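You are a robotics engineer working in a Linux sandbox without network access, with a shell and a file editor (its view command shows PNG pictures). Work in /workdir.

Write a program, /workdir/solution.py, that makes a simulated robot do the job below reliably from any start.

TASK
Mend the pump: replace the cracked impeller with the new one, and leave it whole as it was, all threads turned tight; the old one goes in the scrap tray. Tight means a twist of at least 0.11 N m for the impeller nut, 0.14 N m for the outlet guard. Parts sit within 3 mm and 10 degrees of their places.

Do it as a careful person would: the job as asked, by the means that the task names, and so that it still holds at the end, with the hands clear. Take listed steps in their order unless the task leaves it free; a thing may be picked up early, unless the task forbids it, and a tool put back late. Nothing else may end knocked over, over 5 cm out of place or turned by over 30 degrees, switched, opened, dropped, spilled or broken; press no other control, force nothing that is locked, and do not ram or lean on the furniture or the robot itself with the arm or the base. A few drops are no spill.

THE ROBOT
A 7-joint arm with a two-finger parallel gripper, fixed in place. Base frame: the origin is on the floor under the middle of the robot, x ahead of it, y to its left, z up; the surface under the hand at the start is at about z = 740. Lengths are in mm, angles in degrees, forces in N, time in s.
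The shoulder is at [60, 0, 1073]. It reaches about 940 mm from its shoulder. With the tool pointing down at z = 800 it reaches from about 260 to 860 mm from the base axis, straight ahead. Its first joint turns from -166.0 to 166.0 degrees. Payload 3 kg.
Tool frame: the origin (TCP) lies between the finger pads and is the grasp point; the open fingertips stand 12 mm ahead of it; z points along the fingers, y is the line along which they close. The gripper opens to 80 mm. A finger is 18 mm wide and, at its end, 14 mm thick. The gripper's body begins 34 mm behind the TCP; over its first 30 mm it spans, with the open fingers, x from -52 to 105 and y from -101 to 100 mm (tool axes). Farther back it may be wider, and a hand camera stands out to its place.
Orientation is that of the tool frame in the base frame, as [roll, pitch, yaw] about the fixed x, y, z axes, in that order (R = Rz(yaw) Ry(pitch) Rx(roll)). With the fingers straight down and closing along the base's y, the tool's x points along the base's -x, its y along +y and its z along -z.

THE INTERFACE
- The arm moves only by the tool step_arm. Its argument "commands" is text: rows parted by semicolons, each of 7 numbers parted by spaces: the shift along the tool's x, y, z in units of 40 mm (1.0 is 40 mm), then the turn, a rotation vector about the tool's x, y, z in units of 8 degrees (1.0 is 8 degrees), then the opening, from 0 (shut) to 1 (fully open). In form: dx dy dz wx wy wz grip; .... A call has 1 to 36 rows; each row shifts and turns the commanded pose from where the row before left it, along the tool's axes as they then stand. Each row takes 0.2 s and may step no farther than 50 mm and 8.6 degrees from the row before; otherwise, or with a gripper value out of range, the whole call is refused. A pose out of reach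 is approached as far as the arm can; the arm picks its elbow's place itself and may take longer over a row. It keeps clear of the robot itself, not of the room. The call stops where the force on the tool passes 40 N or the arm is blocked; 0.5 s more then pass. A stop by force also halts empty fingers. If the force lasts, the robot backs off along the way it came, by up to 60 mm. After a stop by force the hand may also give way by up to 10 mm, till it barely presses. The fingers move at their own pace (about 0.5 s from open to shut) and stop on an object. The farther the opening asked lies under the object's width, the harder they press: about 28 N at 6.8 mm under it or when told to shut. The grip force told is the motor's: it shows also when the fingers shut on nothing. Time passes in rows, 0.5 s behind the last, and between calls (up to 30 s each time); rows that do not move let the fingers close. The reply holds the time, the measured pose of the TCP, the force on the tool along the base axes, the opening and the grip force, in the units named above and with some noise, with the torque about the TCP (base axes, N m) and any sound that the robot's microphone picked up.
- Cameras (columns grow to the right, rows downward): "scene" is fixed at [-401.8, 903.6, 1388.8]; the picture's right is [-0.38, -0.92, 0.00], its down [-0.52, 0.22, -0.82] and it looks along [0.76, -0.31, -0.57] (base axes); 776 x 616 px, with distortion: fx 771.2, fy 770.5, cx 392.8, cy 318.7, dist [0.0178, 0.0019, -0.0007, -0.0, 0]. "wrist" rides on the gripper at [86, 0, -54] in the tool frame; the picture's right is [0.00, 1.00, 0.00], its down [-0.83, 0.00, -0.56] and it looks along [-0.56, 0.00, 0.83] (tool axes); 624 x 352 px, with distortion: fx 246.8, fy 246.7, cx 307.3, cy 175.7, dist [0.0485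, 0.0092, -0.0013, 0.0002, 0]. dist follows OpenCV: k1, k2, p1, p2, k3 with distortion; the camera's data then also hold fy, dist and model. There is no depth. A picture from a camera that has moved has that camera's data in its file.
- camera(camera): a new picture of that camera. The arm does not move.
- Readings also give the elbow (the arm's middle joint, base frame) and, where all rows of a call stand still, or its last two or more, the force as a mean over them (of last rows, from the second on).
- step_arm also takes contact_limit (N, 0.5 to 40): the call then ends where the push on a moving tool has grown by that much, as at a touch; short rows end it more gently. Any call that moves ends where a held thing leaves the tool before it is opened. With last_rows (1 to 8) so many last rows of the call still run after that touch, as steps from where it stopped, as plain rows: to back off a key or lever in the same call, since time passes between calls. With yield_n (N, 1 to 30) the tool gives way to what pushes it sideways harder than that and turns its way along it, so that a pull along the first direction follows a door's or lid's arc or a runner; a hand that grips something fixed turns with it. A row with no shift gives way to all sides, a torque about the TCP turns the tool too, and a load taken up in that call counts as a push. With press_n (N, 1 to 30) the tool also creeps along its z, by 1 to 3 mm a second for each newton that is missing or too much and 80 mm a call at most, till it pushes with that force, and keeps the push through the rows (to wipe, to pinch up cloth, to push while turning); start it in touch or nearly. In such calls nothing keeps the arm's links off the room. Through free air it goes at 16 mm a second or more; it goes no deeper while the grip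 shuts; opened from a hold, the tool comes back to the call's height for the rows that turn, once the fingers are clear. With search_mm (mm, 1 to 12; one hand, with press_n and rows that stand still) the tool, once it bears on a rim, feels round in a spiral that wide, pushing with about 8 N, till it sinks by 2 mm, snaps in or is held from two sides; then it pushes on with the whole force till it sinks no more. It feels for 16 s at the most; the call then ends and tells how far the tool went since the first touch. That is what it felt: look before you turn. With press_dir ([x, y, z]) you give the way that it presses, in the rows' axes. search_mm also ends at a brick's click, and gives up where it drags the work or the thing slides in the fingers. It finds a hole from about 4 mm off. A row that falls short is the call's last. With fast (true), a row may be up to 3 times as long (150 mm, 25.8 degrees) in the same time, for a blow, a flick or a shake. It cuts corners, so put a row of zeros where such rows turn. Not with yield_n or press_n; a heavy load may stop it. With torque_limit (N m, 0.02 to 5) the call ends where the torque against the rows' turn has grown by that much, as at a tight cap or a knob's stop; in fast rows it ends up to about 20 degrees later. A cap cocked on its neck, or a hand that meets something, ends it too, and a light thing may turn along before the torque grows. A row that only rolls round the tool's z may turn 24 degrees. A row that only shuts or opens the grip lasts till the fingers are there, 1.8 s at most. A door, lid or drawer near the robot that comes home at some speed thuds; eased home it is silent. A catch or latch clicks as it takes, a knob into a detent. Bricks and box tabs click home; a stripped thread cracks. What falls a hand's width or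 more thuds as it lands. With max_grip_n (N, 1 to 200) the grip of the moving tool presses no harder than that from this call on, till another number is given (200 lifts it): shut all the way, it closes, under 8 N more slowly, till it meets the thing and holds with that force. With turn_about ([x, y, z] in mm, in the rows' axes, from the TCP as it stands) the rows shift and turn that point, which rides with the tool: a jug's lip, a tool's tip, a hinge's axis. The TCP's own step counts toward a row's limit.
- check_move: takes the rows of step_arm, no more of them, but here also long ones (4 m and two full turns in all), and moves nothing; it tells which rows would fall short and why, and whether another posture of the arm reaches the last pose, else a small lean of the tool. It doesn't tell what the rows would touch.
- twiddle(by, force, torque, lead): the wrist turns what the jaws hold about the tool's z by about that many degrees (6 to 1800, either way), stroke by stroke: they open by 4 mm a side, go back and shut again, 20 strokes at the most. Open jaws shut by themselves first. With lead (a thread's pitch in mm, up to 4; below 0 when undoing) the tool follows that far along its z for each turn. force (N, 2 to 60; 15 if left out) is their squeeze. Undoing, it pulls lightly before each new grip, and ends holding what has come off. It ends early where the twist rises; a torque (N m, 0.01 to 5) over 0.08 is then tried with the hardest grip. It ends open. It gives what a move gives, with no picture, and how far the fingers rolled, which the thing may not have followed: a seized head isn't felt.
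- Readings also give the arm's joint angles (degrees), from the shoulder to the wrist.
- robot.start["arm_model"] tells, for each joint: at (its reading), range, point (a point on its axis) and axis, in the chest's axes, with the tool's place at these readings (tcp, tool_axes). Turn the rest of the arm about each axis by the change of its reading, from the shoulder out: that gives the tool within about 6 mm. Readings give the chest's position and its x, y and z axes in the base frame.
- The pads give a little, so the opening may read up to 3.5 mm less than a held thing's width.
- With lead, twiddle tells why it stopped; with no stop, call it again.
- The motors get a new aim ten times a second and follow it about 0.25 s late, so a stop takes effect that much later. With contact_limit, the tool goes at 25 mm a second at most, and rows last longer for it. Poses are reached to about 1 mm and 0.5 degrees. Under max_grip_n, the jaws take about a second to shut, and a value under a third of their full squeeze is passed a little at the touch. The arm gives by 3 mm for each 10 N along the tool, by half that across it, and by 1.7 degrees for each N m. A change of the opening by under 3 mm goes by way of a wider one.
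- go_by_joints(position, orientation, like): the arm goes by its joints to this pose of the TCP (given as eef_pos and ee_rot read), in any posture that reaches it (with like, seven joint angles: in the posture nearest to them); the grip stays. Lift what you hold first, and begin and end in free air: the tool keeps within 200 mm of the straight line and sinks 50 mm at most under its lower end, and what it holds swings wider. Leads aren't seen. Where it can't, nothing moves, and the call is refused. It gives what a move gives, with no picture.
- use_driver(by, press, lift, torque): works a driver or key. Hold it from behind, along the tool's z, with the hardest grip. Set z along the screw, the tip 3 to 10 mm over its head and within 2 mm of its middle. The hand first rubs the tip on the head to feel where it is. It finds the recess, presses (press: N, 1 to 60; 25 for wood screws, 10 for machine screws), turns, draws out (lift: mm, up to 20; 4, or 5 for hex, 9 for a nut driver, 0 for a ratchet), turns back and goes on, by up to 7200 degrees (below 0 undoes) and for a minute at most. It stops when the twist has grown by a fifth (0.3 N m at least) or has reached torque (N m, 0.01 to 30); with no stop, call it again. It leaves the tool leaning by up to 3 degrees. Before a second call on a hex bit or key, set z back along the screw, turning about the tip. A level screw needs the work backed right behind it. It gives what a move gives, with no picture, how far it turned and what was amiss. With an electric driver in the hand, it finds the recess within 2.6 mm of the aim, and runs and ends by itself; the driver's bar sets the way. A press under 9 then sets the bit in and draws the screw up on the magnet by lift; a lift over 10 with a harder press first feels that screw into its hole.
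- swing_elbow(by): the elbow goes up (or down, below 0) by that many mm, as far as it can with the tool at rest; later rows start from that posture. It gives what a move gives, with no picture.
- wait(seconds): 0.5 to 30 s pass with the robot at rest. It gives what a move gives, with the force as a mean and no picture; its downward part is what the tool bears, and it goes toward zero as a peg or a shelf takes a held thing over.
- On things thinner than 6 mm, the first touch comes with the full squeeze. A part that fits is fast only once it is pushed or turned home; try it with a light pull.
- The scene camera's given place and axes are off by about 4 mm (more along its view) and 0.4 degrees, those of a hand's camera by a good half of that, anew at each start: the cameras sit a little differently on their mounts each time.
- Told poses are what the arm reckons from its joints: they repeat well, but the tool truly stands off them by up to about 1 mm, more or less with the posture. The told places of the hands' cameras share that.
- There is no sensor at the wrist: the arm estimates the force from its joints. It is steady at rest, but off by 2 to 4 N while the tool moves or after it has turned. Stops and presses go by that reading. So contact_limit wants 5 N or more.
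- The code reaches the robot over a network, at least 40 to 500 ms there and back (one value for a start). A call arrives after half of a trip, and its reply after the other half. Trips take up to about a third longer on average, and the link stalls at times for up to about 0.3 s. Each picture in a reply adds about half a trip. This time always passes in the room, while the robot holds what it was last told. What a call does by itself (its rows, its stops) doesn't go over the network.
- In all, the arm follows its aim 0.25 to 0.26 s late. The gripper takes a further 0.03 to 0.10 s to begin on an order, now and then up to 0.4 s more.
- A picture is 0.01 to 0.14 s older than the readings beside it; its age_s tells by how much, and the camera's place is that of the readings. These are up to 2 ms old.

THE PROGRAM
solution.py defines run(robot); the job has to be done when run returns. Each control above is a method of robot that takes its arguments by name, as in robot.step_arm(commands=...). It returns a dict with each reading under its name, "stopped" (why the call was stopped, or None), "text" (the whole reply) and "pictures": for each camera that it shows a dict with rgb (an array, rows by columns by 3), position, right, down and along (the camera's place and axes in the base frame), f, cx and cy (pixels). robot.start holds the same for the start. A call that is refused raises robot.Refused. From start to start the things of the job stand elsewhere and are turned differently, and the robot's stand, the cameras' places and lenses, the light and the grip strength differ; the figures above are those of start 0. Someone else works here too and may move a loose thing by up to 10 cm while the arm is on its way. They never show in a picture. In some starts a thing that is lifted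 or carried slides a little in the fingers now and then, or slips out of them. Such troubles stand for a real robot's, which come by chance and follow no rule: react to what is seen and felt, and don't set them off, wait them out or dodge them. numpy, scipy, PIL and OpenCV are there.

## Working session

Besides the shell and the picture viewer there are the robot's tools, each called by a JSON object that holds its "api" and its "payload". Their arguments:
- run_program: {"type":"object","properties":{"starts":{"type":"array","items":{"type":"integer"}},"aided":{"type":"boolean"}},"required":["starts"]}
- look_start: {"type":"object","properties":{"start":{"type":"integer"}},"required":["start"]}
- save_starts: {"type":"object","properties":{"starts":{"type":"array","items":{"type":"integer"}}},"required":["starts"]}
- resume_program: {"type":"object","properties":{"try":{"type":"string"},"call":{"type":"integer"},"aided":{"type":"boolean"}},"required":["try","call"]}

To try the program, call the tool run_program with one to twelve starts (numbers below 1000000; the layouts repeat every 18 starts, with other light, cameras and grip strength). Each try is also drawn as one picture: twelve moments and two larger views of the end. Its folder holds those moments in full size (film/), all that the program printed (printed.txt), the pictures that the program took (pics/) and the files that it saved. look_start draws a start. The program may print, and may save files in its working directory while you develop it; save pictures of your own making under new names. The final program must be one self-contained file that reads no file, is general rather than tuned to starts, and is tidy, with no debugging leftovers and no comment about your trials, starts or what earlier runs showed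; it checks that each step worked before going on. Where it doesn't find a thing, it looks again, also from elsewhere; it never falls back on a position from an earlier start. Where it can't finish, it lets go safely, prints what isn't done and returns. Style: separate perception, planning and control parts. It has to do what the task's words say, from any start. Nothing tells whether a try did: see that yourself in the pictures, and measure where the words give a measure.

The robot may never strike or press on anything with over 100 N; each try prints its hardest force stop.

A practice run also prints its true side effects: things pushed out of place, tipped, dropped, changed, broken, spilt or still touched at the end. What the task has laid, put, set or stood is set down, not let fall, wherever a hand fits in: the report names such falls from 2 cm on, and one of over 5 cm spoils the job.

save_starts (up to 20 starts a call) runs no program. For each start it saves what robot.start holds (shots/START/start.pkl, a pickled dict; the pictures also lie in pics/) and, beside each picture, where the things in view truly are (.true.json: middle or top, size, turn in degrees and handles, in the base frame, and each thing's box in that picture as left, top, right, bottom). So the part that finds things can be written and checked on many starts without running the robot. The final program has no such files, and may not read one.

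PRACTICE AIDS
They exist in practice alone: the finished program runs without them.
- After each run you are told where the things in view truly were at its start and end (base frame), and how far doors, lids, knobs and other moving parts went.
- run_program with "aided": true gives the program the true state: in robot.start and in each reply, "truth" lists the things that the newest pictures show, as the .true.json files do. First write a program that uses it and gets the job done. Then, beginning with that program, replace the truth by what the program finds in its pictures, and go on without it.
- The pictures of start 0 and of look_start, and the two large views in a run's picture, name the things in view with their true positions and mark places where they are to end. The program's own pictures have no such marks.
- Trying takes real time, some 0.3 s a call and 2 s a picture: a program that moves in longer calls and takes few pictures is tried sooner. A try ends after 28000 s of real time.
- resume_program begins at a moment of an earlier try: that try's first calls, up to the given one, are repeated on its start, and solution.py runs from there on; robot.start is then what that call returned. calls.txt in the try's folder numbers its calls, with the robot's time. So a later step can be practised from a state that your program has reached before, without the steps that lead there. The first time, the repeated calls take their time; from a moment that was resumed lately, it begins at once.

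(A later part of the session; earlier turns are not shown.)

View /tmp/a.png

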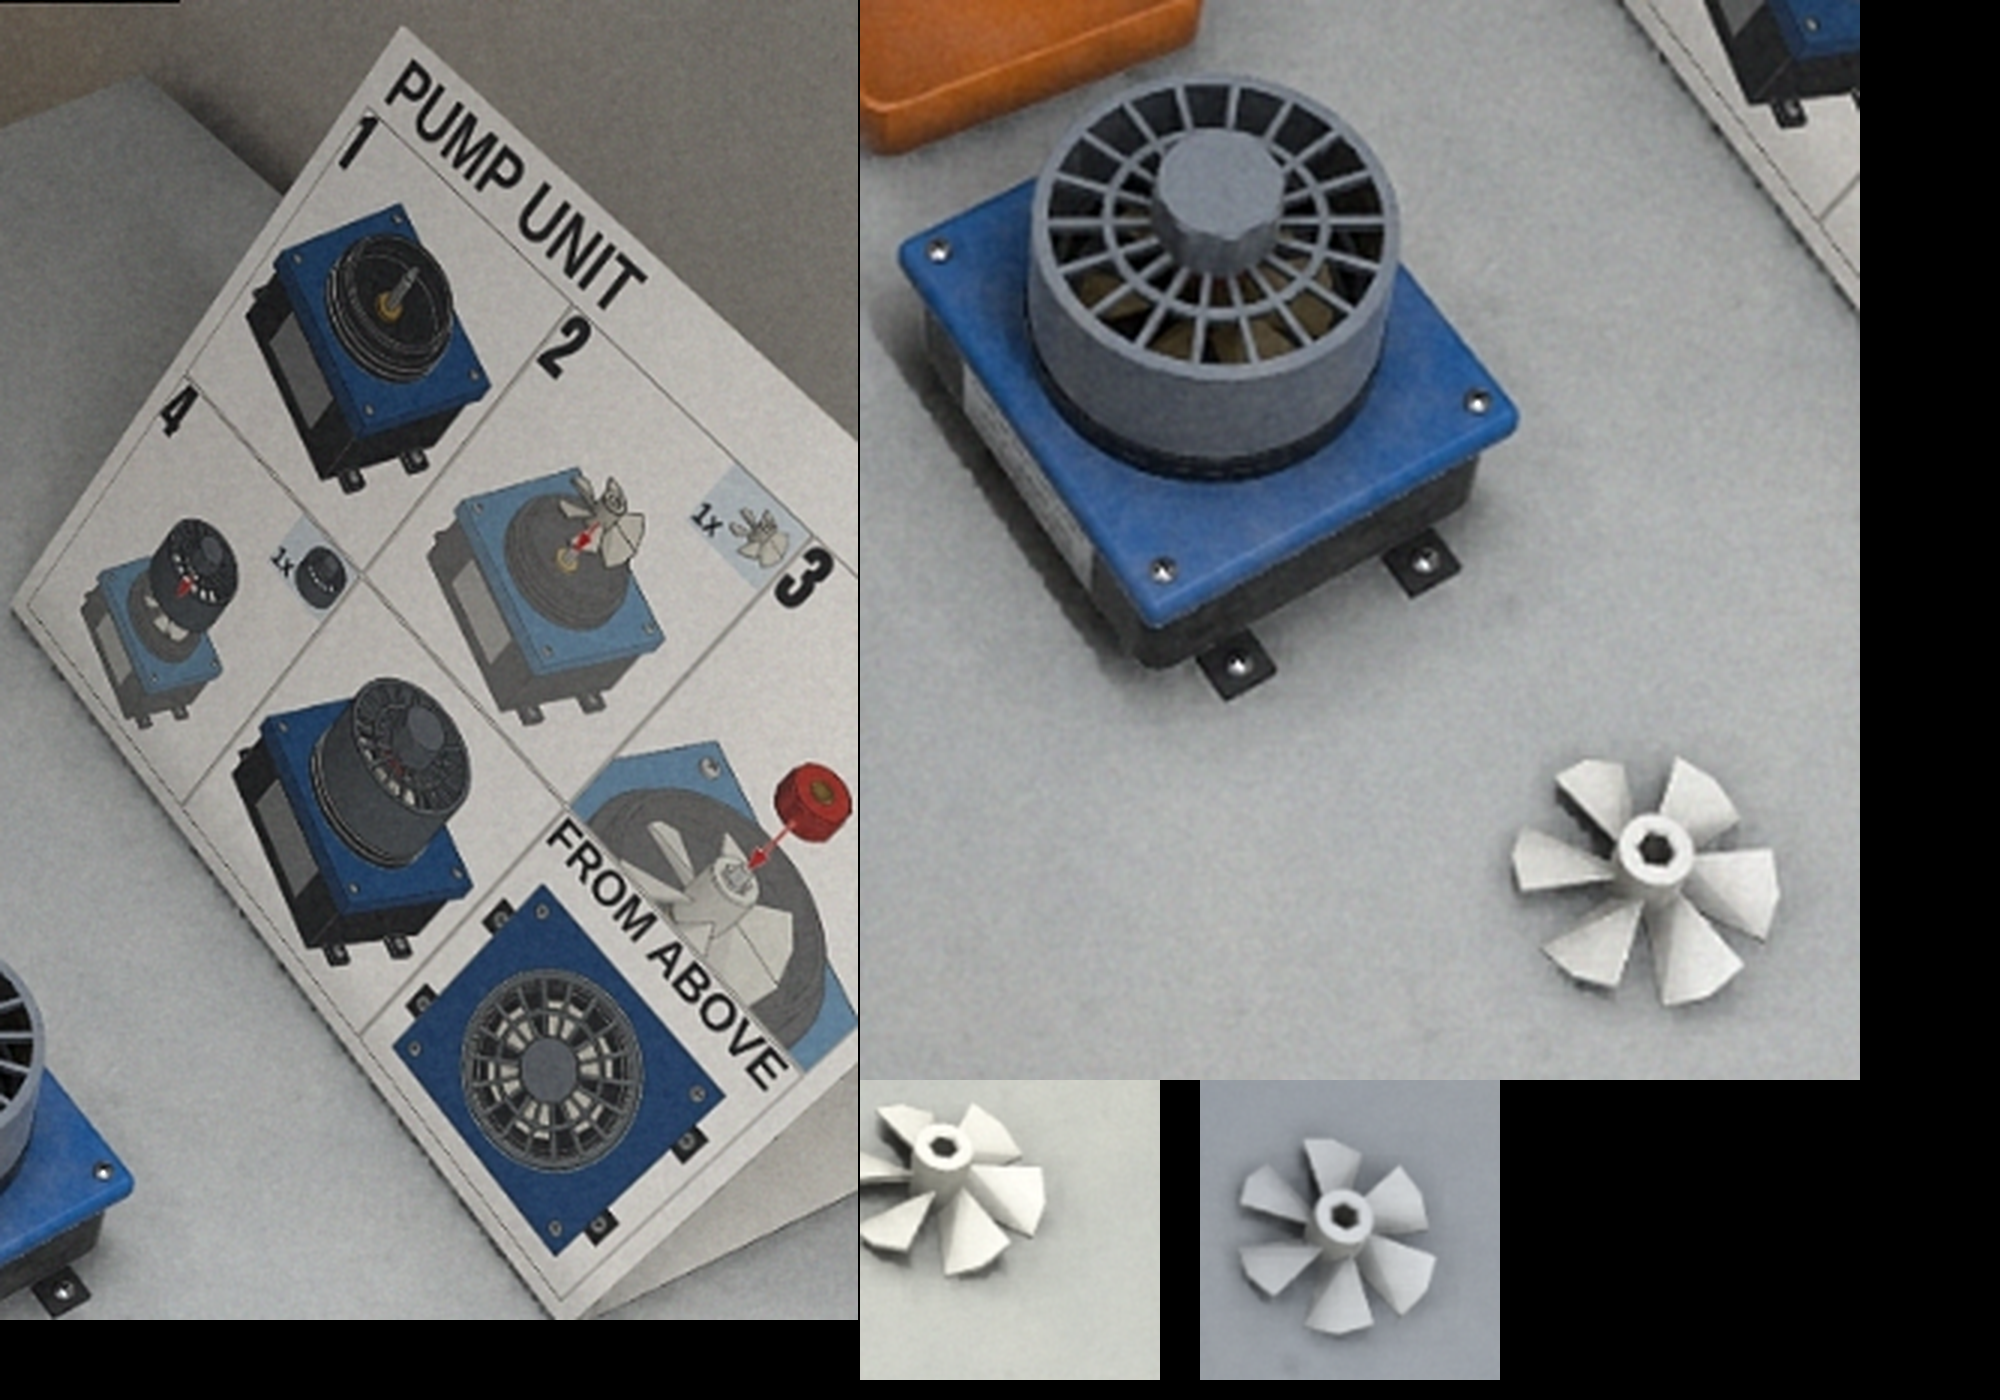

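View /tmp/b.png

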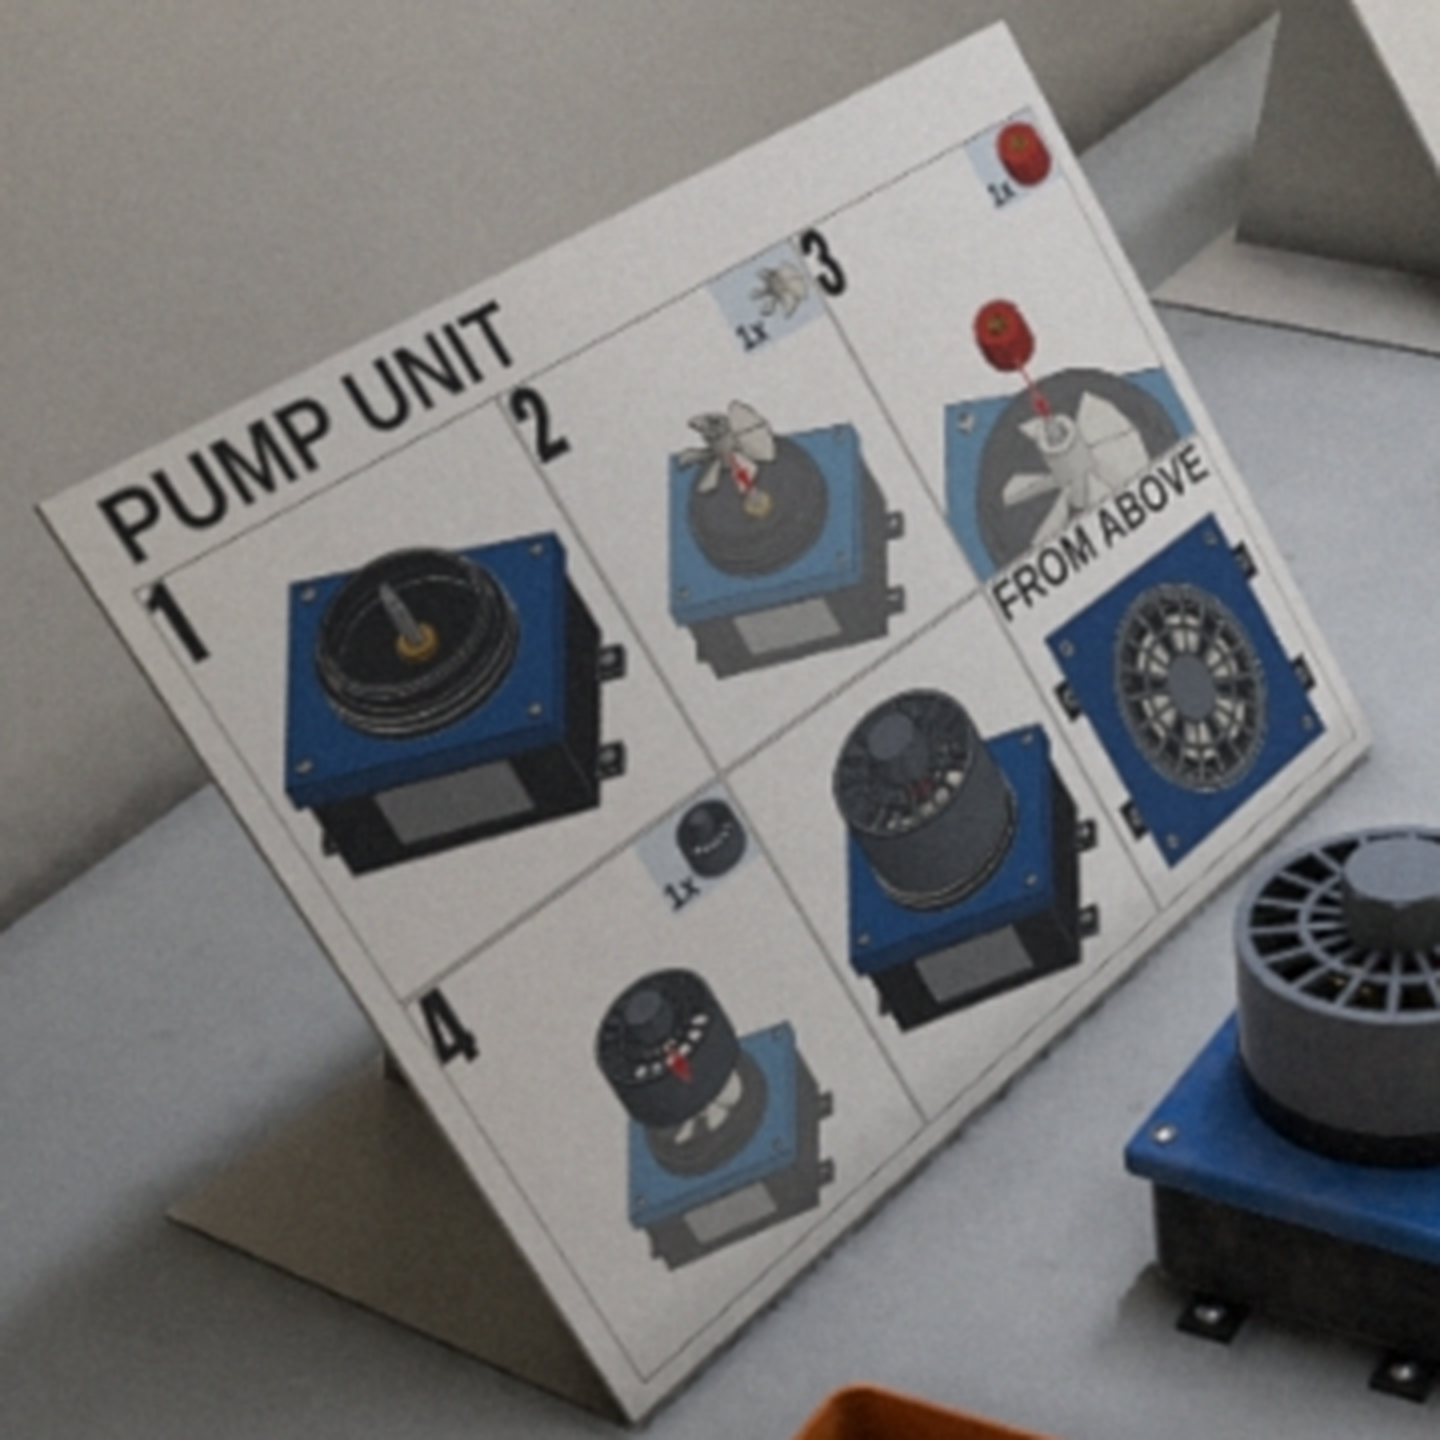

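```bash
mkdir -p /workdir/dev; cd /workdir; cat > dev/lib0.py <<'E'
import numpy as np, pickle
from scipy.spatial.transform import Rotation as Rot

def down(yaw):
    return Rot.from_euler('xyz',[180,0,yaw],degrees=True).as_matrix()

class Arm:
    def __init__(s, robot):
        s.robot=robot; s.r=robot.start; s.grip=min(1.0,robot.start['width']/80); s.n=0
    @property
    def pos(s): return np.array(s.r['eef_pos'],float)
    @property
    def R(s): return Rot.from_euler('xyz',s.r['ee_rot'],degrees=True).as_matrix()
    def call(s,name,quiet=False,**k):
        r=getattr(s.robot,name)(**k)
        kk={a:b for a,b in k.items() if a!='commands'}
        if not quiet:
            txt=' | '.join(l for l in r['text'].split('\n') if not l.startswith(('chest','elbow','truth')))
            print('>>',name,kk,txt[:900], '| pics',list(r.get('pictures',{})))
        if 'eef_pos' in r: s.r=r
        return r
    def rows(s,p,R,grip,step=40,ang=8):
        p0,R0=s.pos,s.R
        rv=Rot.from_matrix(R0.T@R).as_rotvec(degrees=True)
        n=int(max(1,np.ceil(np.linalg.norm(p-p0)/step),np.ceil(np.linalg.norm(rv)/ang)))
        out=[];Rc=R0
        for i in range(n):
            d=Rc.T@(p-p0)/n/40
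            out.append([*d,*(rv/n/8),grip])
            Rc=Rc@Rot.from_rotvec(rv/n,degrees=True).as_matrix()
        return out
    def step(s,rows,**k):
        return s.call('step_arm',commands=';'.join(' '.join(f'{v:.5f}' for v in r) for r in rows),**k)
    def move(s,p,R=None,grip=None,step=40,still=0,**k):
        if grip is not None: s.grip=grip
        if R is None: R=s.R
        rows=s.rows(np.array(p,float),R,s.grip,step)+[[0]*6+[s.grip]]*still
        for i in range(0,len(rows),36): r=s.step(rows[i:i+36],**k)
        return r
    def setgrip(s,g,**k):
        s.grip=g; return s.step([[0]*6+[g]],**k)
    def snap(s,tag,cam='wrist'):
        r=s.call('camera',quiet=True,camera=cam)
        d=dict(r['pictures'][cam]); d['eef_pos']=s.r['eef_pos']; d['ee_rot']=s.r['ee_rot']; d['truth']=r.get('truth'); d['width']=s.r['width']
        pickle.dump(d,open(f'{tag}.pkl','wb'))
        return d
def thing(r,name):
    t=r['truth']
    if isinstance(t,dict): t=t['things']
    for x in t:
        if x['name']==name: return x
def show(r):
    t=r.get('truth') or []
    if isinstance(t,dict): t=t['things']
    for x in t:
        if 'plug' not in x['name']: print('     T',{k:v for k,v in x.items() if k!='box'})
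E
cat > dev/e1.py <<'E'
def run(robot):
    a=Arm(robot)
    print(robot.start.keys()); print(robot.start['truth'])
    g=np.array(thing(robot.start,'outlet guard')['centre'])
    n=np.array(thing(robot.start,'new impeller')['centre'])
    a.move([n[0],n[1],900],down(225))
    a.snap('n900')
    a.move([n[0],n[1],810],down(225))
    a.snap('n810')
    a.move([n[0],n[1],785],down(225))
    a.snap('n785')
    a.move([n[0],n[1],960],down(225))
    a.move([g[0],g[1],960],down(225))
    a.snap('g960')
    a.move([g[0],g[1],900],down(225))
    a.snap('g900')
    a.move([g[0],g[1],900],down(225),grip=50/80)
    a.move([g[0],g[1],868],down(225),step=10,contact_limit=8)
    a.snap('g868')
    r=a.setgrip(0,max_grip_n=20)
    a.snap('g868c')
    r=a.call('twiddle',by=-720,lead=-3,force=30)
    print(r['text'])
    show(a.call('camera',camera='scene'))
    a.snap('g_un')
E
cat dev/lib0.py dev/e1.py > solution.py
```

```text
(no output)
```

{"api": "run_program", "payload": {"starts": [0], "aided": true}}

```text
start 0: the program ran to its end; ended at 81 s after 19 calls; force stops 0; side effects: pump guard is still touched; picture: runs/002_start0/film.png
truly, at the start (base frame, mm): new impeller middle [458.0, 517.0, 752.0], turned -13.0 degrees; impeller nut middle [290.0, 643.0, 839.0], turned -45.0 degrees; outlet guard middle [290.0, 643.0, 840.0], turned -45.0 degrees; cracked impeller middle [290.0, 643.0, 819.0], turned -45.0 degrees; scrap tray top [159.0, 834.0, 744.0], turned -44.0 degrees; blue plug middle [493.0, 272.0, 747.0], turned 17.0 degrees; green plug middle [526.0, 304.0, 747.0], turned 17.0 degrees; red plug middle [558.0, 337.0, 747.0], turned 17.0 degrees; yellow plug middle [591.0, 369.0, 747.0], turned 17.0 degrees
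truly, at the end (base frame, mm): new impeller middle [458.0, 517.0, 752.0], turned -13.0 degrees; impeller nut middle [290.0, 643.0, 839.0], turned -45.0 degrees; outlet guard middle [289.0, 643.0, 851.0], turned -121.0 degrees; cracked impeller middle [290.0, 643.0, 819.0], turned -45.0 degrees; scrap tray top [159.0, 834.0, 744.0], turned -44.0 degrees; pump unit leaflet middle [487.0, 783.0, 873.0], turned -51.0 degrees; scrap tray middle [159.0, 834.0, 755.0], turned -44.0 degrees; yellow plug middle [591.0, 369.0, 747.0], turned 17.0 degrees; red plug middle [558.0, 337.0, 747.0], turned 17.0 degrees; green plug middle [526.0, 304.0, 747.0], turned 17.0 degrees; blue plug middle [493.0, 272.0, 747.0], turned 17.0 degrees
[180.0, 0.0, -135.2] | ft_force: [-0.9, 0.2, 1.6] | wrist_torque: [0.02, -0.12, -0.19] | width: 50.0 | finger_force: 0.0 | joint angles: [62.7, 37.6, 8.8, 95.3, -7.3, 47.7, 29.8] | joints allow a turn about the tool's z of: [120.0, -260.0] | pics []
>> step_arm {'max_grip_n': 20} t: 14.4 | eef_pos: [289.7, 643.2, 868.5] | ee_rot: [180.0, 0.0, -135.2] | ft_force: [-0.9, 0.5, 1.5] | mean force: [-1.03, 0.66, 1.64] | wrist_torque: [-0.02, -0.06, -0.16] | width: 34.2 | finger_force: 17.2 | joint angles: [62.7, 37.6, 8.8, 95.4, -7.3, 47.6, 29.8] | joints allow a turn about the tool's z of: [120.0, -260.0] | pics []
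>> twiddle {'by': -720, 'lead': -3, 'force': 30} t: 80.3 | eef_pos: [289.0, 643.3, 878.8] | ee_rot: [-179.7, -0.6, -17.2] | ft_force: [0.4, -1.3, 1.8] | wrist_torque: [-0.17, 0.12, -0.19] | width: 33.8 | finger_force: 28.2 | joint angles: [43.3, 41.3, 32.4, 94.7, -27.5, 51.7, -76.3] | fingers rolled: -660.0 | strokes: 7 | stopped: it has come off its thread and is still held | pics []
t: 80.3
eef_pos: [289.0, 643.3, 878.8]
ee_rot: [-179.7, -0.6, -17.2]
ft_force: [0.4, -1.3, 1.8]
wrist_torque: [-0.17, 0.12, -0.19]
width: 33.8
finger_force: 28.2
joint angles: [43.3, 41.3, 32.4, 94.7, -27.5, 51.7, -76.3]
elbow: [220.1, 211.1, 1264.9]
chest position: [-0.1, 0.1, 1073.0]
chest axes: [[1.0, 0.0, 0.0], [0.0, 1.0, 0.0], [0.0, 0.0, 1.0]]
fingers rolled: -660.0
strokes: 7
stopped: it has come off its thread and is still held
>> camera {'camera': 'scene'} taken | pics ['scene']
     T {'name': 'new impeller', 'centre': [458.0, 517.0, 752.0], 'size': [72.0, 69.0, 25.0], 'yaw': -13.0, 'tilt': 0, 'foot_top_z': [740.0, 765.0]}
     T {'name': 'impeller nut', 'centre': [290.0, 643.0, 839.0], 'size': [24.0, 22.0, 14.0], 'yaw': -45.0, 'tilt': 0, 'foot_top_z': [832.0, 846.0]}
     T {'name': 'outlet guard', 'centre': [289.0, 643.0, 851.0], 'size': [101.0, 101.0, 60.0], 'yaw': -121.0, 'tilt': 0, 'foot_top_z': [821.0, 882.0]}
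     T {'name': 'cracked impeller', 'centre': [290.0, 643.0, 819.0], 'size': [72.0, 69.0, 25.0], 'yaw': -45.0, 'tilt': 0, 'foot_top_z': [807.0, 832.0]}
     T {'name': 'scrap tray', 'top': [159.0, 834.0, 744.0], 'size': [134.0, 114.0], 'yaw': -44.0}
     T {'name': 'pump unit leaflet', 'centre': [487.0, 783.0, 873.0], 'size': [420.0, 193.0, 265.0], 'yaw': -51.0, 'tilt': 0, 'foot_top_z': [740.0, 1005.0]}
     T {'name': 'scrap tray', 'centre': [159.0, 834.0, 755.0], 'size': [140.0, 120.0, 30.0], 'yaw': -44.0, 'tilt': 0, 'foot_top_z': [740.0, 770.0]}
```

```bash
cd /workdir; ls runs/002_start0 runs/002_start0/pics; cat runs/002_start0/calls.txt | cut -c1-200; cut -c1-420 runs/002_start0/printed.txt | head -14
cat > dev/mont.py <<'E'
import sys,pickle,numpy as np,cv2
def mont(files,out,scale=2,cols=2,crop=None):
    ims=[]
    for f in files:
        if f.endswith('.pkl'): im=pickle.load(open(f,'rb'))['rgb'][:,:,::-1].copy()
        else: im=cv2.imread(f)
        if crop: im=im[crop[1]:crop[3],crop[0]:crop[2]]
        im=cv2.resize(im,None,fx=scale,fy=scale,interpolation=cv2.INTER_CUBIC)
        cv2.putText(im,f.split('/')[-1],(5,18),0,0.6,(0,255,0),2); ims.append(im)
    h=max(i.shape[0] for i in ims); w=max(i.shape[1] for i in ims)
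    rows=(len(ims)+cols-1)//cols
    W=np.zeros((rows*h,cols*w,3),np.uint8)
    for k,i in enumerate(ims): W[k//cols*h:k//cols*h+i.shape[0],k%cols*w:k%cols*w+i.shape[1]]=i
    cv2.imwrite(out,W)
if __name__=='__main__':
    a=sys.argv[1:]
    crop=None
    if a[0].startswith('crop='): crop=[int(v) for v in a.pop(0)[5:].split(',')]
    mont(a[2:],'/tmp/a.png',float(a[0]),int(a[1]),crop)
E
cd runs/002_start0; python3 ../../dev/mont.py 1.5 2 n900.pkl n810.pkl n785.pkl g960.pkl g900.pkl g868.pkl g868c.pkl g_un.pkl
```

```text
runs/002_start0:
calls.txt
film
film.png
g868.pkl
g868c.pkl
g900.pkl
g960.pkl
g_un.pkl
n785.pkl
n810.pkl
n900.pkl
pics
printed.txt
solution.py

runs/002_start0/pics:
000_scene.json
000_scene.png
000_wrist.json
000_wrist.png
002_wrist.json
002_wrist.png
004_wrist.json
004_wrist.png
006_wrist.json
006_wrist.png
010_wrist.json
010_wrist.png
012_wrist.json
012_wrist.png
016_wrist.json
016_wrist.png
018_wrist.json
018_wrist.png
021_scene.json
021_scene.png
022_wrist.json
022_wrist.png
1 2.1 s step_arm
2 2.2 s camera
3 3.5 s step_arm
4 3.6 s camera
5 4.4 s step_arm
6 4.5 s camera
7 6.3 s step_arm
8 8.1 s step_arm
9 8.2 s camera
10 9.3 s step_arm
11 9.4 s camera
12 10.7 s step_arm
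13 12.6 s step_arm
14 12.7 s camera
15 14.4 s step_arm
16 14.5 s camera
17 80.3 s twiddle
18 80.4 s camera
19 80.5 s camera
dict_keys(['stopped', 'text', 't', 'eef_pos', 'ee_rot', 'ft_force', 'wrist_torque', 'width', 'finger_force', 'joint angles', 'elbow', 'chest position', 'chest axes', 'truth', 'pictures', 'arm_model'])
[{'name': 'new impeller', 'centre': [458.0, 517.0, 752.0], 'size': [72.0, 69.0, 25.0], 'yaw': -13.0, 'tilt': 0, 'foot_top_z': [740.0, 765.0]}, {'name': 'impeller nut', 'centre': [290.0, 643.0, 839.0], 'size': [24.0, 22.0, 14.0], 'yaw': -45.0, 'tilt': 0, 'foot_top_z': [832.0, 846.0]}, {'name': 'outlet guard', 'centre': [290.0, 643.0, 840.0], 'size': [101.0, 101.0, 60.0], 'yaw': -45.0, 'tilt': 0, 'foot_top_z': [810.0, 
>> step_arm {} t: 2.1 | eef_pos: [457.8, 517.7, 899.4] | ee_rot: [179.9, -0.1, -135.1] | ft_force: [0.6, -0.7, 1.0] | wrist_torque: [-0.21, 0.0, 0.0] | width: 79.9 | finger_force: 0.1 | joint angles: [47.4, 29.6, 5.5, 103.4, -3.5, 47.2, 9.7] | joints allow a turn about the tool's z of: [140.0, -250.0] | pics []
>> step_arm {} t: 3.5 | eef_pos: [458.8, 517.1, 810.9] | ee_rot: [179.9, 0.0, -135.2] | ft_force: [2.6, -0.7, 0.4] | wrist_torque: [-0.19, 0.19, 0.09] | width: 79.9 | finger_force: 0.0 | joint angles: [47.7, 38.8, 5.0, 103.0, -4.8, 38.3, 10.5] | joints allow a turn about the tool's z of: [140.0, -250.0] | pics []
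>> step_arm {} t: 4.4 | eef_pos: [457.6, 516.9, 785.6] | ee_rot: [-179.7, 0.3, -134.7] | ft_force: [-0.3, -1.5, 1.1] | wrist_torque: [0.05, 0.09, 0.09] | width: 79.9 | finger_force: 0.0 | joint angles: [48.2, 41.7, 4.4, 102.5, -5.7, 35.8, 10.8] | joints allow a turn about the tool's z of: [140.0, -250.0] | pics []
>> step_arm {} t: 6.3 | eef_pos: [458.7, 516.3, 959.1] | ee_rot: [-180.0, -0.1, -135.1] | ft_force: [-0.3, -1.1, 1.3] | wrist_torque: [-0.01, -0.12, 0.16] | width: 79.9 | finger_force: 0.1 | joint angles: [46.2, 24.6, 6.8, 101.7, -3.5, 54.0, 9.7] | joints allow a turn about the tool's z of: [120.0, -240.0] | pics []
>> step_arm {} t: 8.1 | eef_pos: [290.5, 642.8, 960.0] | ee_rot: [-179.8, -0.1, -135.3] | ft_force: [0.8, -0.3, 0.6] | wrist_torque: [-0.11, 0.15, 0.01] | width: 79.9 | finger_force: 0.1 | joint angles: [62.4, 30.0, 9.4, 93.2, -5.7, 57.4, 29.0] | joints allow a turn about the tool's z of: [100.0, -260.0] | pics []
>> step_arm {} t: 9.3 | eef_pos: [289.0, 644.0, 900.1] | ee_rot: [-180.0, 0.0, -134.7] | ft_force: [1.3, -1.4, 1.7] | wrist_torque: [-0.04, 0.11, 0.17] | width: 79.9 | finger_force: 0.1 | joint angles: [62.5, 34.7, 9.2, 95.0, -6.7, 50.8, 29.1] | joints allow a turn about the tool's z of: [120.0, -260.0] | pics []
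>> step_arm {} t: 10.7 | eef_pos: [290.6, 642.0, 899.7] | ee_rot: [179.5, -0.2, -134.7] | ft_force: [0.9, -1.4, 0.7] | wrist_torque: [-0.05, 0.12, 0.22] | width: 50.0 | finger_force: 0.1 | joint angles: [62.0, 34.5, 9.5, 95.4, -6.3, 50.6, 28.5] | joints allow a turn about the tool's z of: [120.0, -260.0] | pics []
>> step_arm {'contact_limit': 8} t: 12.6 | eef_pos: [289.8, 643.4, 868.9] | ee_rot: [180.0, 0.0, -135.2] | ft_force: [-0.9, 0.2, 1.6] | wrist_torque: [0.02, -0.12, -0.19] | width: 50.0 | finger_force: 0.0 | joint angles: [62.7, 37.6, 8.8, 95.3, -7.3, 47.7, 29.8] | joints allow a turn about the tool's z of: [120.0, -260.0] | pics []
>> step_arm {'max_grip_n': 20} t: 14.4 | eef_pos: [289.7, 643.2, 868.5] | ee_rot: [180.0, 0.0, -135.2] | ft_force: [-0.9, 0.5, 1.5] | mean force: [-1.03, 0.66, 1.64] | wrist_torque: [-0.02, -0.06, -0.16] | width: 34.2 | finger_force: 17.2 | joint angles: [62.7, 37.6, 8.8, 95.4, -7.3, 47.6, 29.8] | joints allow a turn about the tool's z of: [120.0, -260.0] | pics []
>> twiddle {'by': -720, 'lead': -3, 'force': 30} t: 80.3 | eef_pos: [289.0, 643.3, 878.8] | ee_rot: [-179.7, -0.6, -17.2] | ft_force: [0.4, -1.3, 1.8] | wrist_torque: [-0.17, 0.12, -0.19] | width: 33.8 | finger_force: 28.2 | joint angles: [43.3, 41.3, 32.4, 94.7, -27.5, 51.7, -76.3] | fingers rolled: -660.0 | strokes: 7 | stopped: it has come off its thread and is still held | pics []
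t: 80.3
eef_pos: [289.0, 643.3, 878.8]
```

View /tmp/a.png

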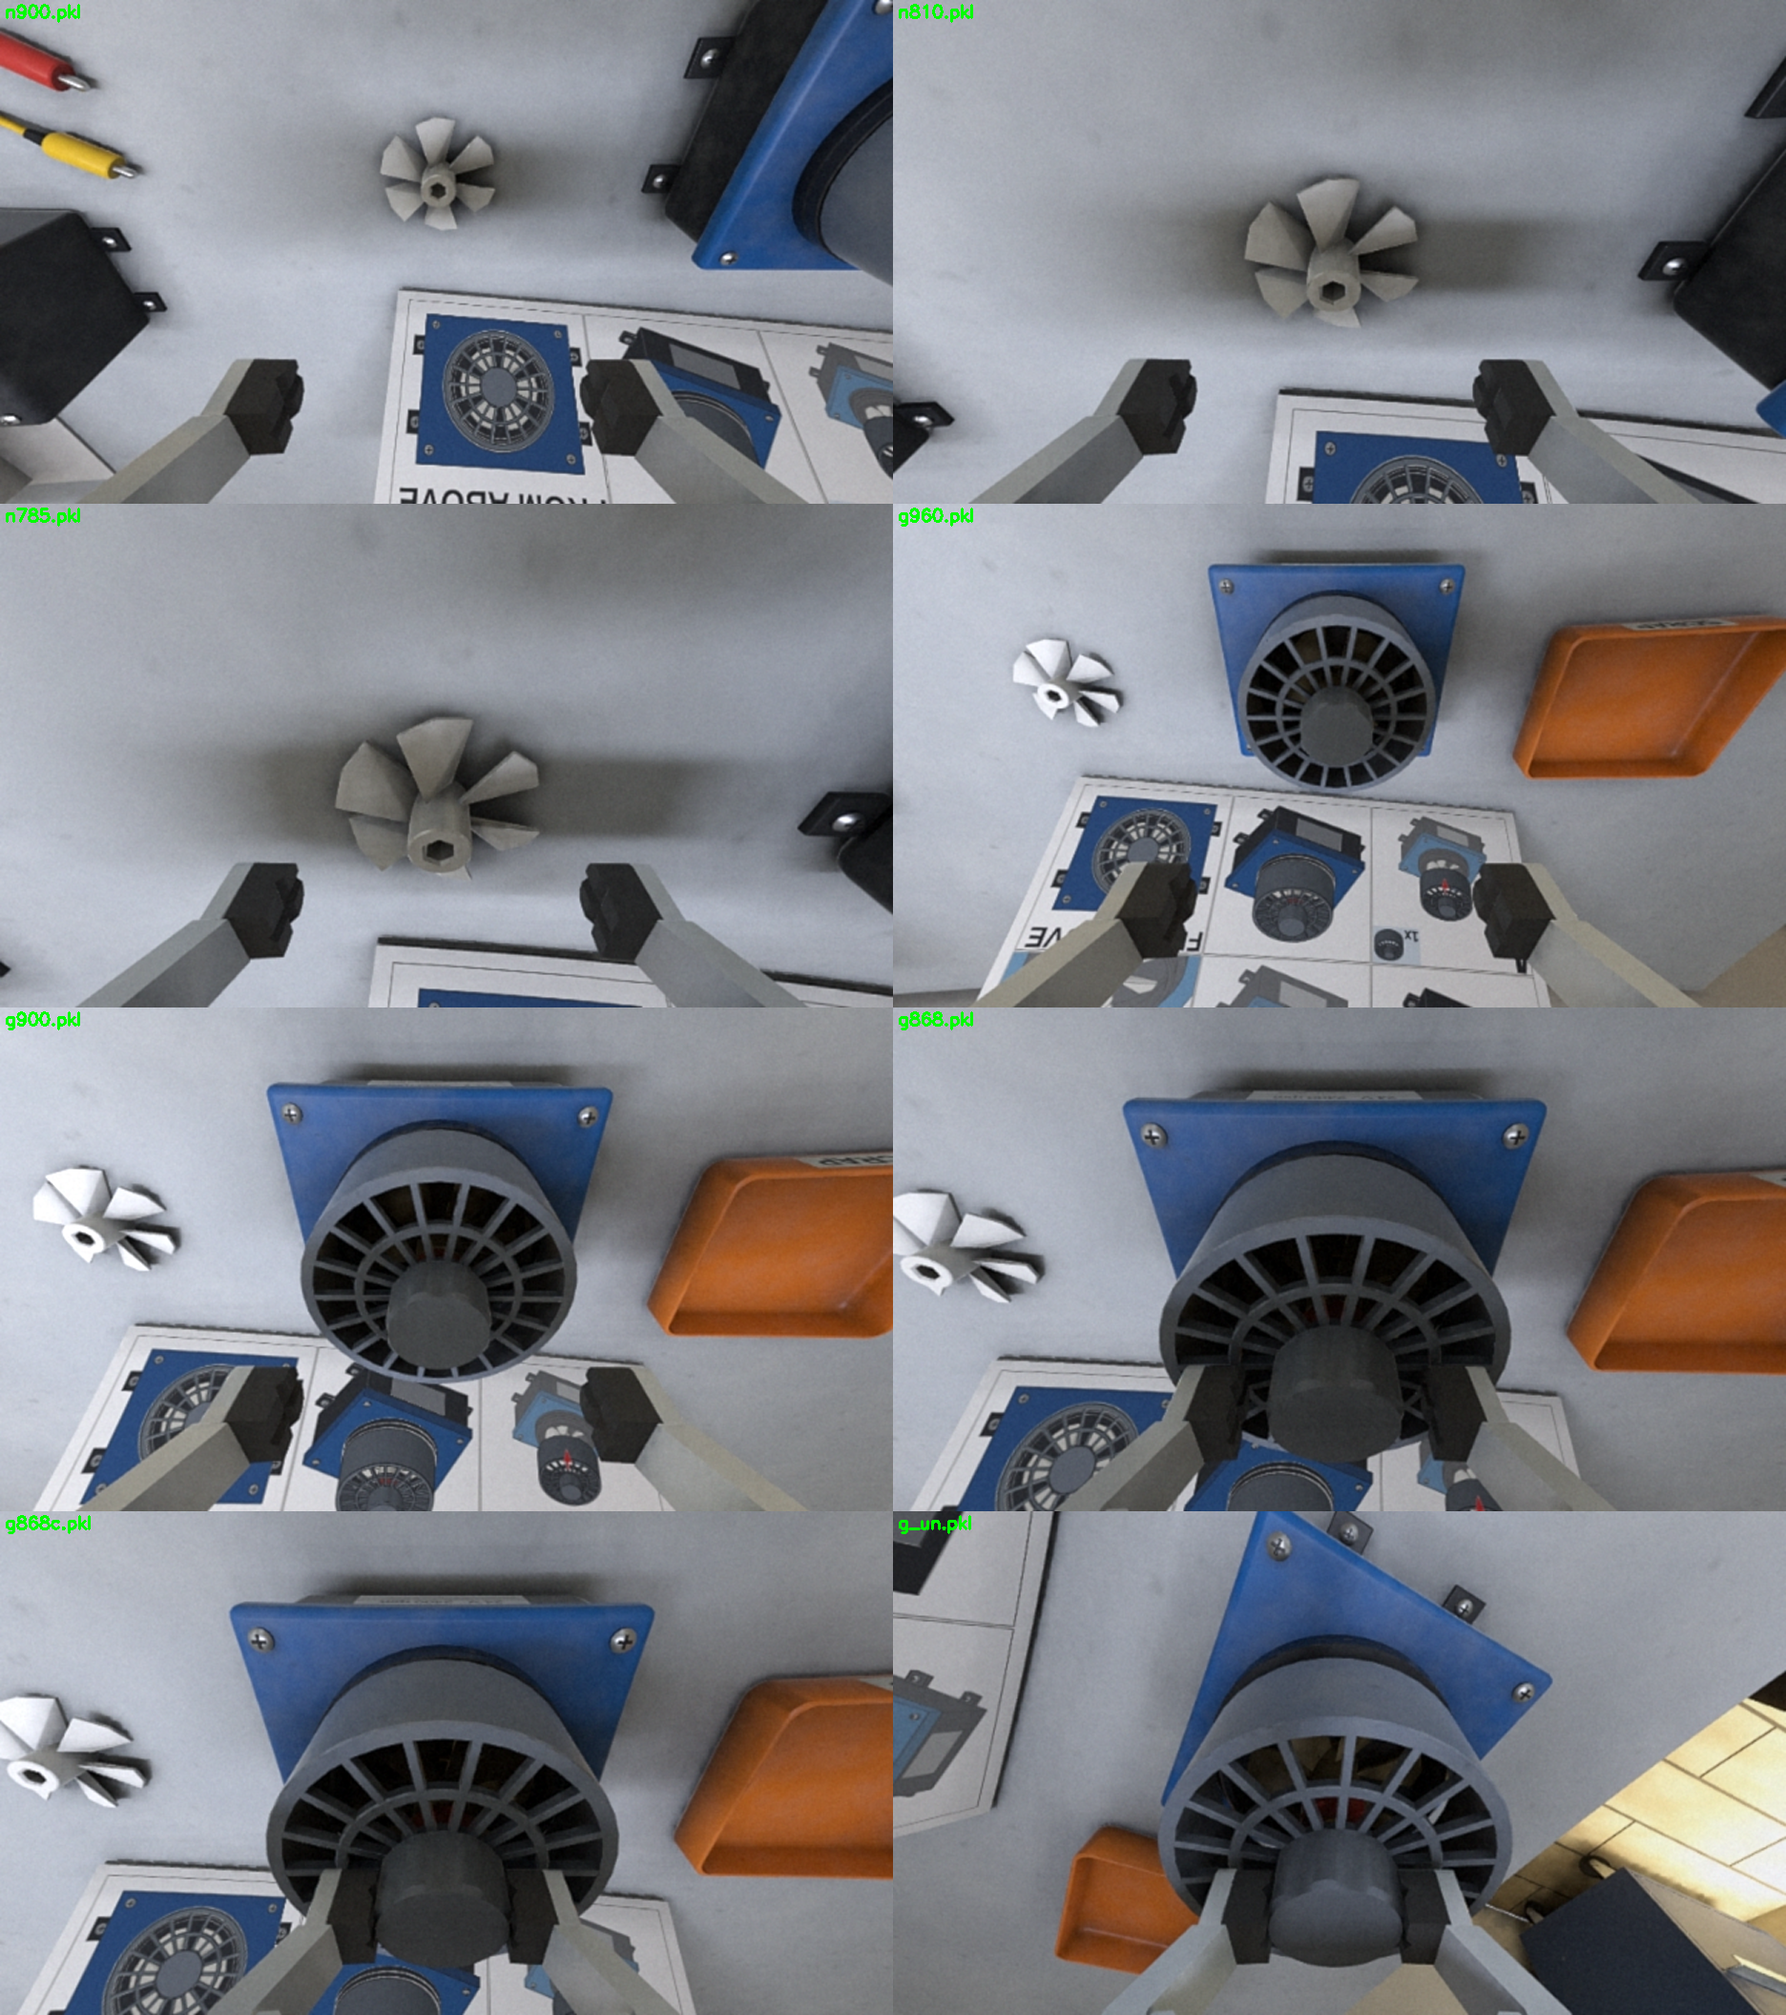

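```bash
cd /workdir; cat > /tmp/s.py <<'E'
import pickle, json, numpy as np
u=np.array([1,-1])/2**.5; v=np.array([1,1])/2**.5
for i in range(18):
    t=json.load(open(f'shots/{i}/pics/000_scene.true.json'))['things']+json.load(open(f'shots/{i}/pics/000_wrist.true.json'))['things']
    d={}
    for x in t: d[x['name']]=x
    g=np.array(d['outlet guard']['centre'][:2])
    s=f'{i:2d} pump r={np.linalg.norm(g-[60,0]):.0f} uv=({g@u:.0f},{g@v:.0f})'
    for k in ['new impeller','scrap tray','pump unit leaflet','blue plug','yellow plug']:
        if k in d:
            p=np.array(d[k].get('centre',d[k].get('top'))[:2])
            s+=f' | {k[:6]} ({(p-g)@u:.0f},{(p-g)@v:.0f}) y{d[k]["yaw"]+45:.0f} r{np.linalg.norm(p-[60,0]):.0f}'
    print(s)
E
python3 /tmp/s.py
cat > dev/ortho.py <<'E'
import pickle,numpy as np,cv2,json
def project(c,P):
    d=np.asarray(P,float)-c['position']
    z=d@c['along']; x=d@c['right']/z; y=d@c['down']/z
    k1,k2,p1,p2,k3=c['dist']; r2=x*x+y*y; g=1+r2*(k1+r2*(k2+r2*k3))
    return np.stack([c['cx']+c['f']*(x*g+2*p1*x*y+p2*(r2+2*x*x)), c['cy']+c['fy']*(y*g+p1*(r2+2*y*y)+2*p2*x*y)],-1)
def ortho(c,ctr,z,half,res,ang=-45):
    a=np.radians(ang); u=np.array([np.cos(a),np.sin(a),0]); v=np.array([-np.sin(a),np.cos(a),0])
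    hx,hy=(half,half) if np.isscalar(half) else half
    U,V=np.meshgrid(np.arange(-hx,hx+res/2,res),np.arange(hy,-hy-res/2,-res))
    P=np.array([ctr[0],ctr[1],z])+U[...,None]*u+V[...,None]*v
    q=project(c,P).astype(np.float32)
    return cv2.remap(c['rgb'],q[...,0],q[...,1],cv2.INTER_CUBIC)
E
cat > /tmp/s.py <<'E'
import sys; sys.path.insert(0,'dev')
from ortho import *
ims=[]
for i in [0,2,4,6,7,11,12,17]:
    c=pickle.load(open(f'shots/{i}/start.pkl','rb'))['pictures']['scene']
    t=json.load(open(f'shots/{i}/pics/000_scene.true.json'))['things']
    g=[x for x in t if x['name']=='outlet guard'][0]['centre']
    im=ortho(c,g,740,(450,250),1.0)
    for k in range(0,901,100): cv2.line(im,(k+50,0),(k+50,500),(0,255,0),1)
    for k in range(0,501,100): cv2.line(im,(0,k+50),(900,k+50),(0,255,0),1)
    ims.append(im)
cv2.imwrite('/tmp/a.png',np.vstack([np.hstack(ims[k:k+2]) for k in range(0,8,2)])[:,:,::-1])
E
python3 /tmp/s.py
```

```text
 0 pump r=683 uv=(-250,660) | new im (208,30) y32 r652 | scrap  (-228,42) y1 r840 | blue p (406,-119) y62 r511 | yellow (407,19) y62 r647
 1 pump r=683 uv=(-250,660) | new im (91,-110) y-83 r546 | scrap  (-218,-47) y-9 r765 | blue p (406,-119) y62 r511
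 2 pump r=683 uv=(-100,710) | new im (180,-51) y134 r618 | scrap  (-227,-93) y18 r684
 3 pump r=683 uv=(-100,710) | new im (141,78) y16 r746 | scrap  (-175,-96) y10 r654
 4 pump r=662 uv=(-300,610) | new im (133,-18) y208 r587 | scrap  (-170,-78) y32 r708
 5 pump r=774 uv=(-250,759) | new im (221,48) y8 r768 | scrap  (-186,-69) y12 r806 | blue p (407,-119) y62 r609 | yellow (407,19) y62 r745
 6 pump r=633 uv=(-100,660) | new im (274,29) y152 r660 | scrap  (-221,-25) y24 r695 | blue p (406,-119) y62 r564
 7 pump r=552 uv=(-150,560) | new im (153,-11) y52 r508 | scrap  (-180,-73) y-11 r580 | pump u (60,268) y-5 r797 | blue p (407,-120) y62 r452 | yellow (407,19) y62 r578
 8 pump r=638 uv=(-250,610) | new im (164,11) y145 r593 | scrap  (-249,49) y39 r821
 9 pump r=732 uv=(-100,760) | new im (141,27) y-83 r745 | scrap  (-263,-14) y4 r812
10 pump r=585 uv=(-100,610) | new im (196,30) y-2 r601 | scrap  (-265,-5) y34 r695 | blue p (407,-120) y62 r520 | yellow (406,18) y62 r643
11 pump r=537 uv=(-100,560) | new im (290,-45) y26 r495 | scrap  (-233,-81) y-14 r576 | pump u (11,229) y10 r758 | blue p (407,-119) y62 r479 | yellow (407,18) y62 r598
12 pump r=663 uv=(-200,660) | new im (183,28) y50 r648 | scrap  (-192,30) y-6 r780
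13 pump r=599 uv=(-150,610) | new im (197,-11) y86 r556 | scrap  (-205,-42) y-6 r658
14 pump r=775 uv=(-250,760) | new im (153,18) y-7 r748 | scrap  (-184,-78) y-8 r797
15 pump r=683 uv=(-250,660) | new im (223,-48) y-134 r573 | scrap  (-260,-37) y27 r801 | blue p (406,-119) y62 r511
16 pump r=599 uv=(-150,610) | new im (303,30) y-95 r607 | scrap  (-269,-4) y28 r729 | blue p (407,-118) y62 r498
17 pump r=710 uv=(-201,710) | new im (274,112) y203 r780 | scrap  (-210,49) y20 r848
```

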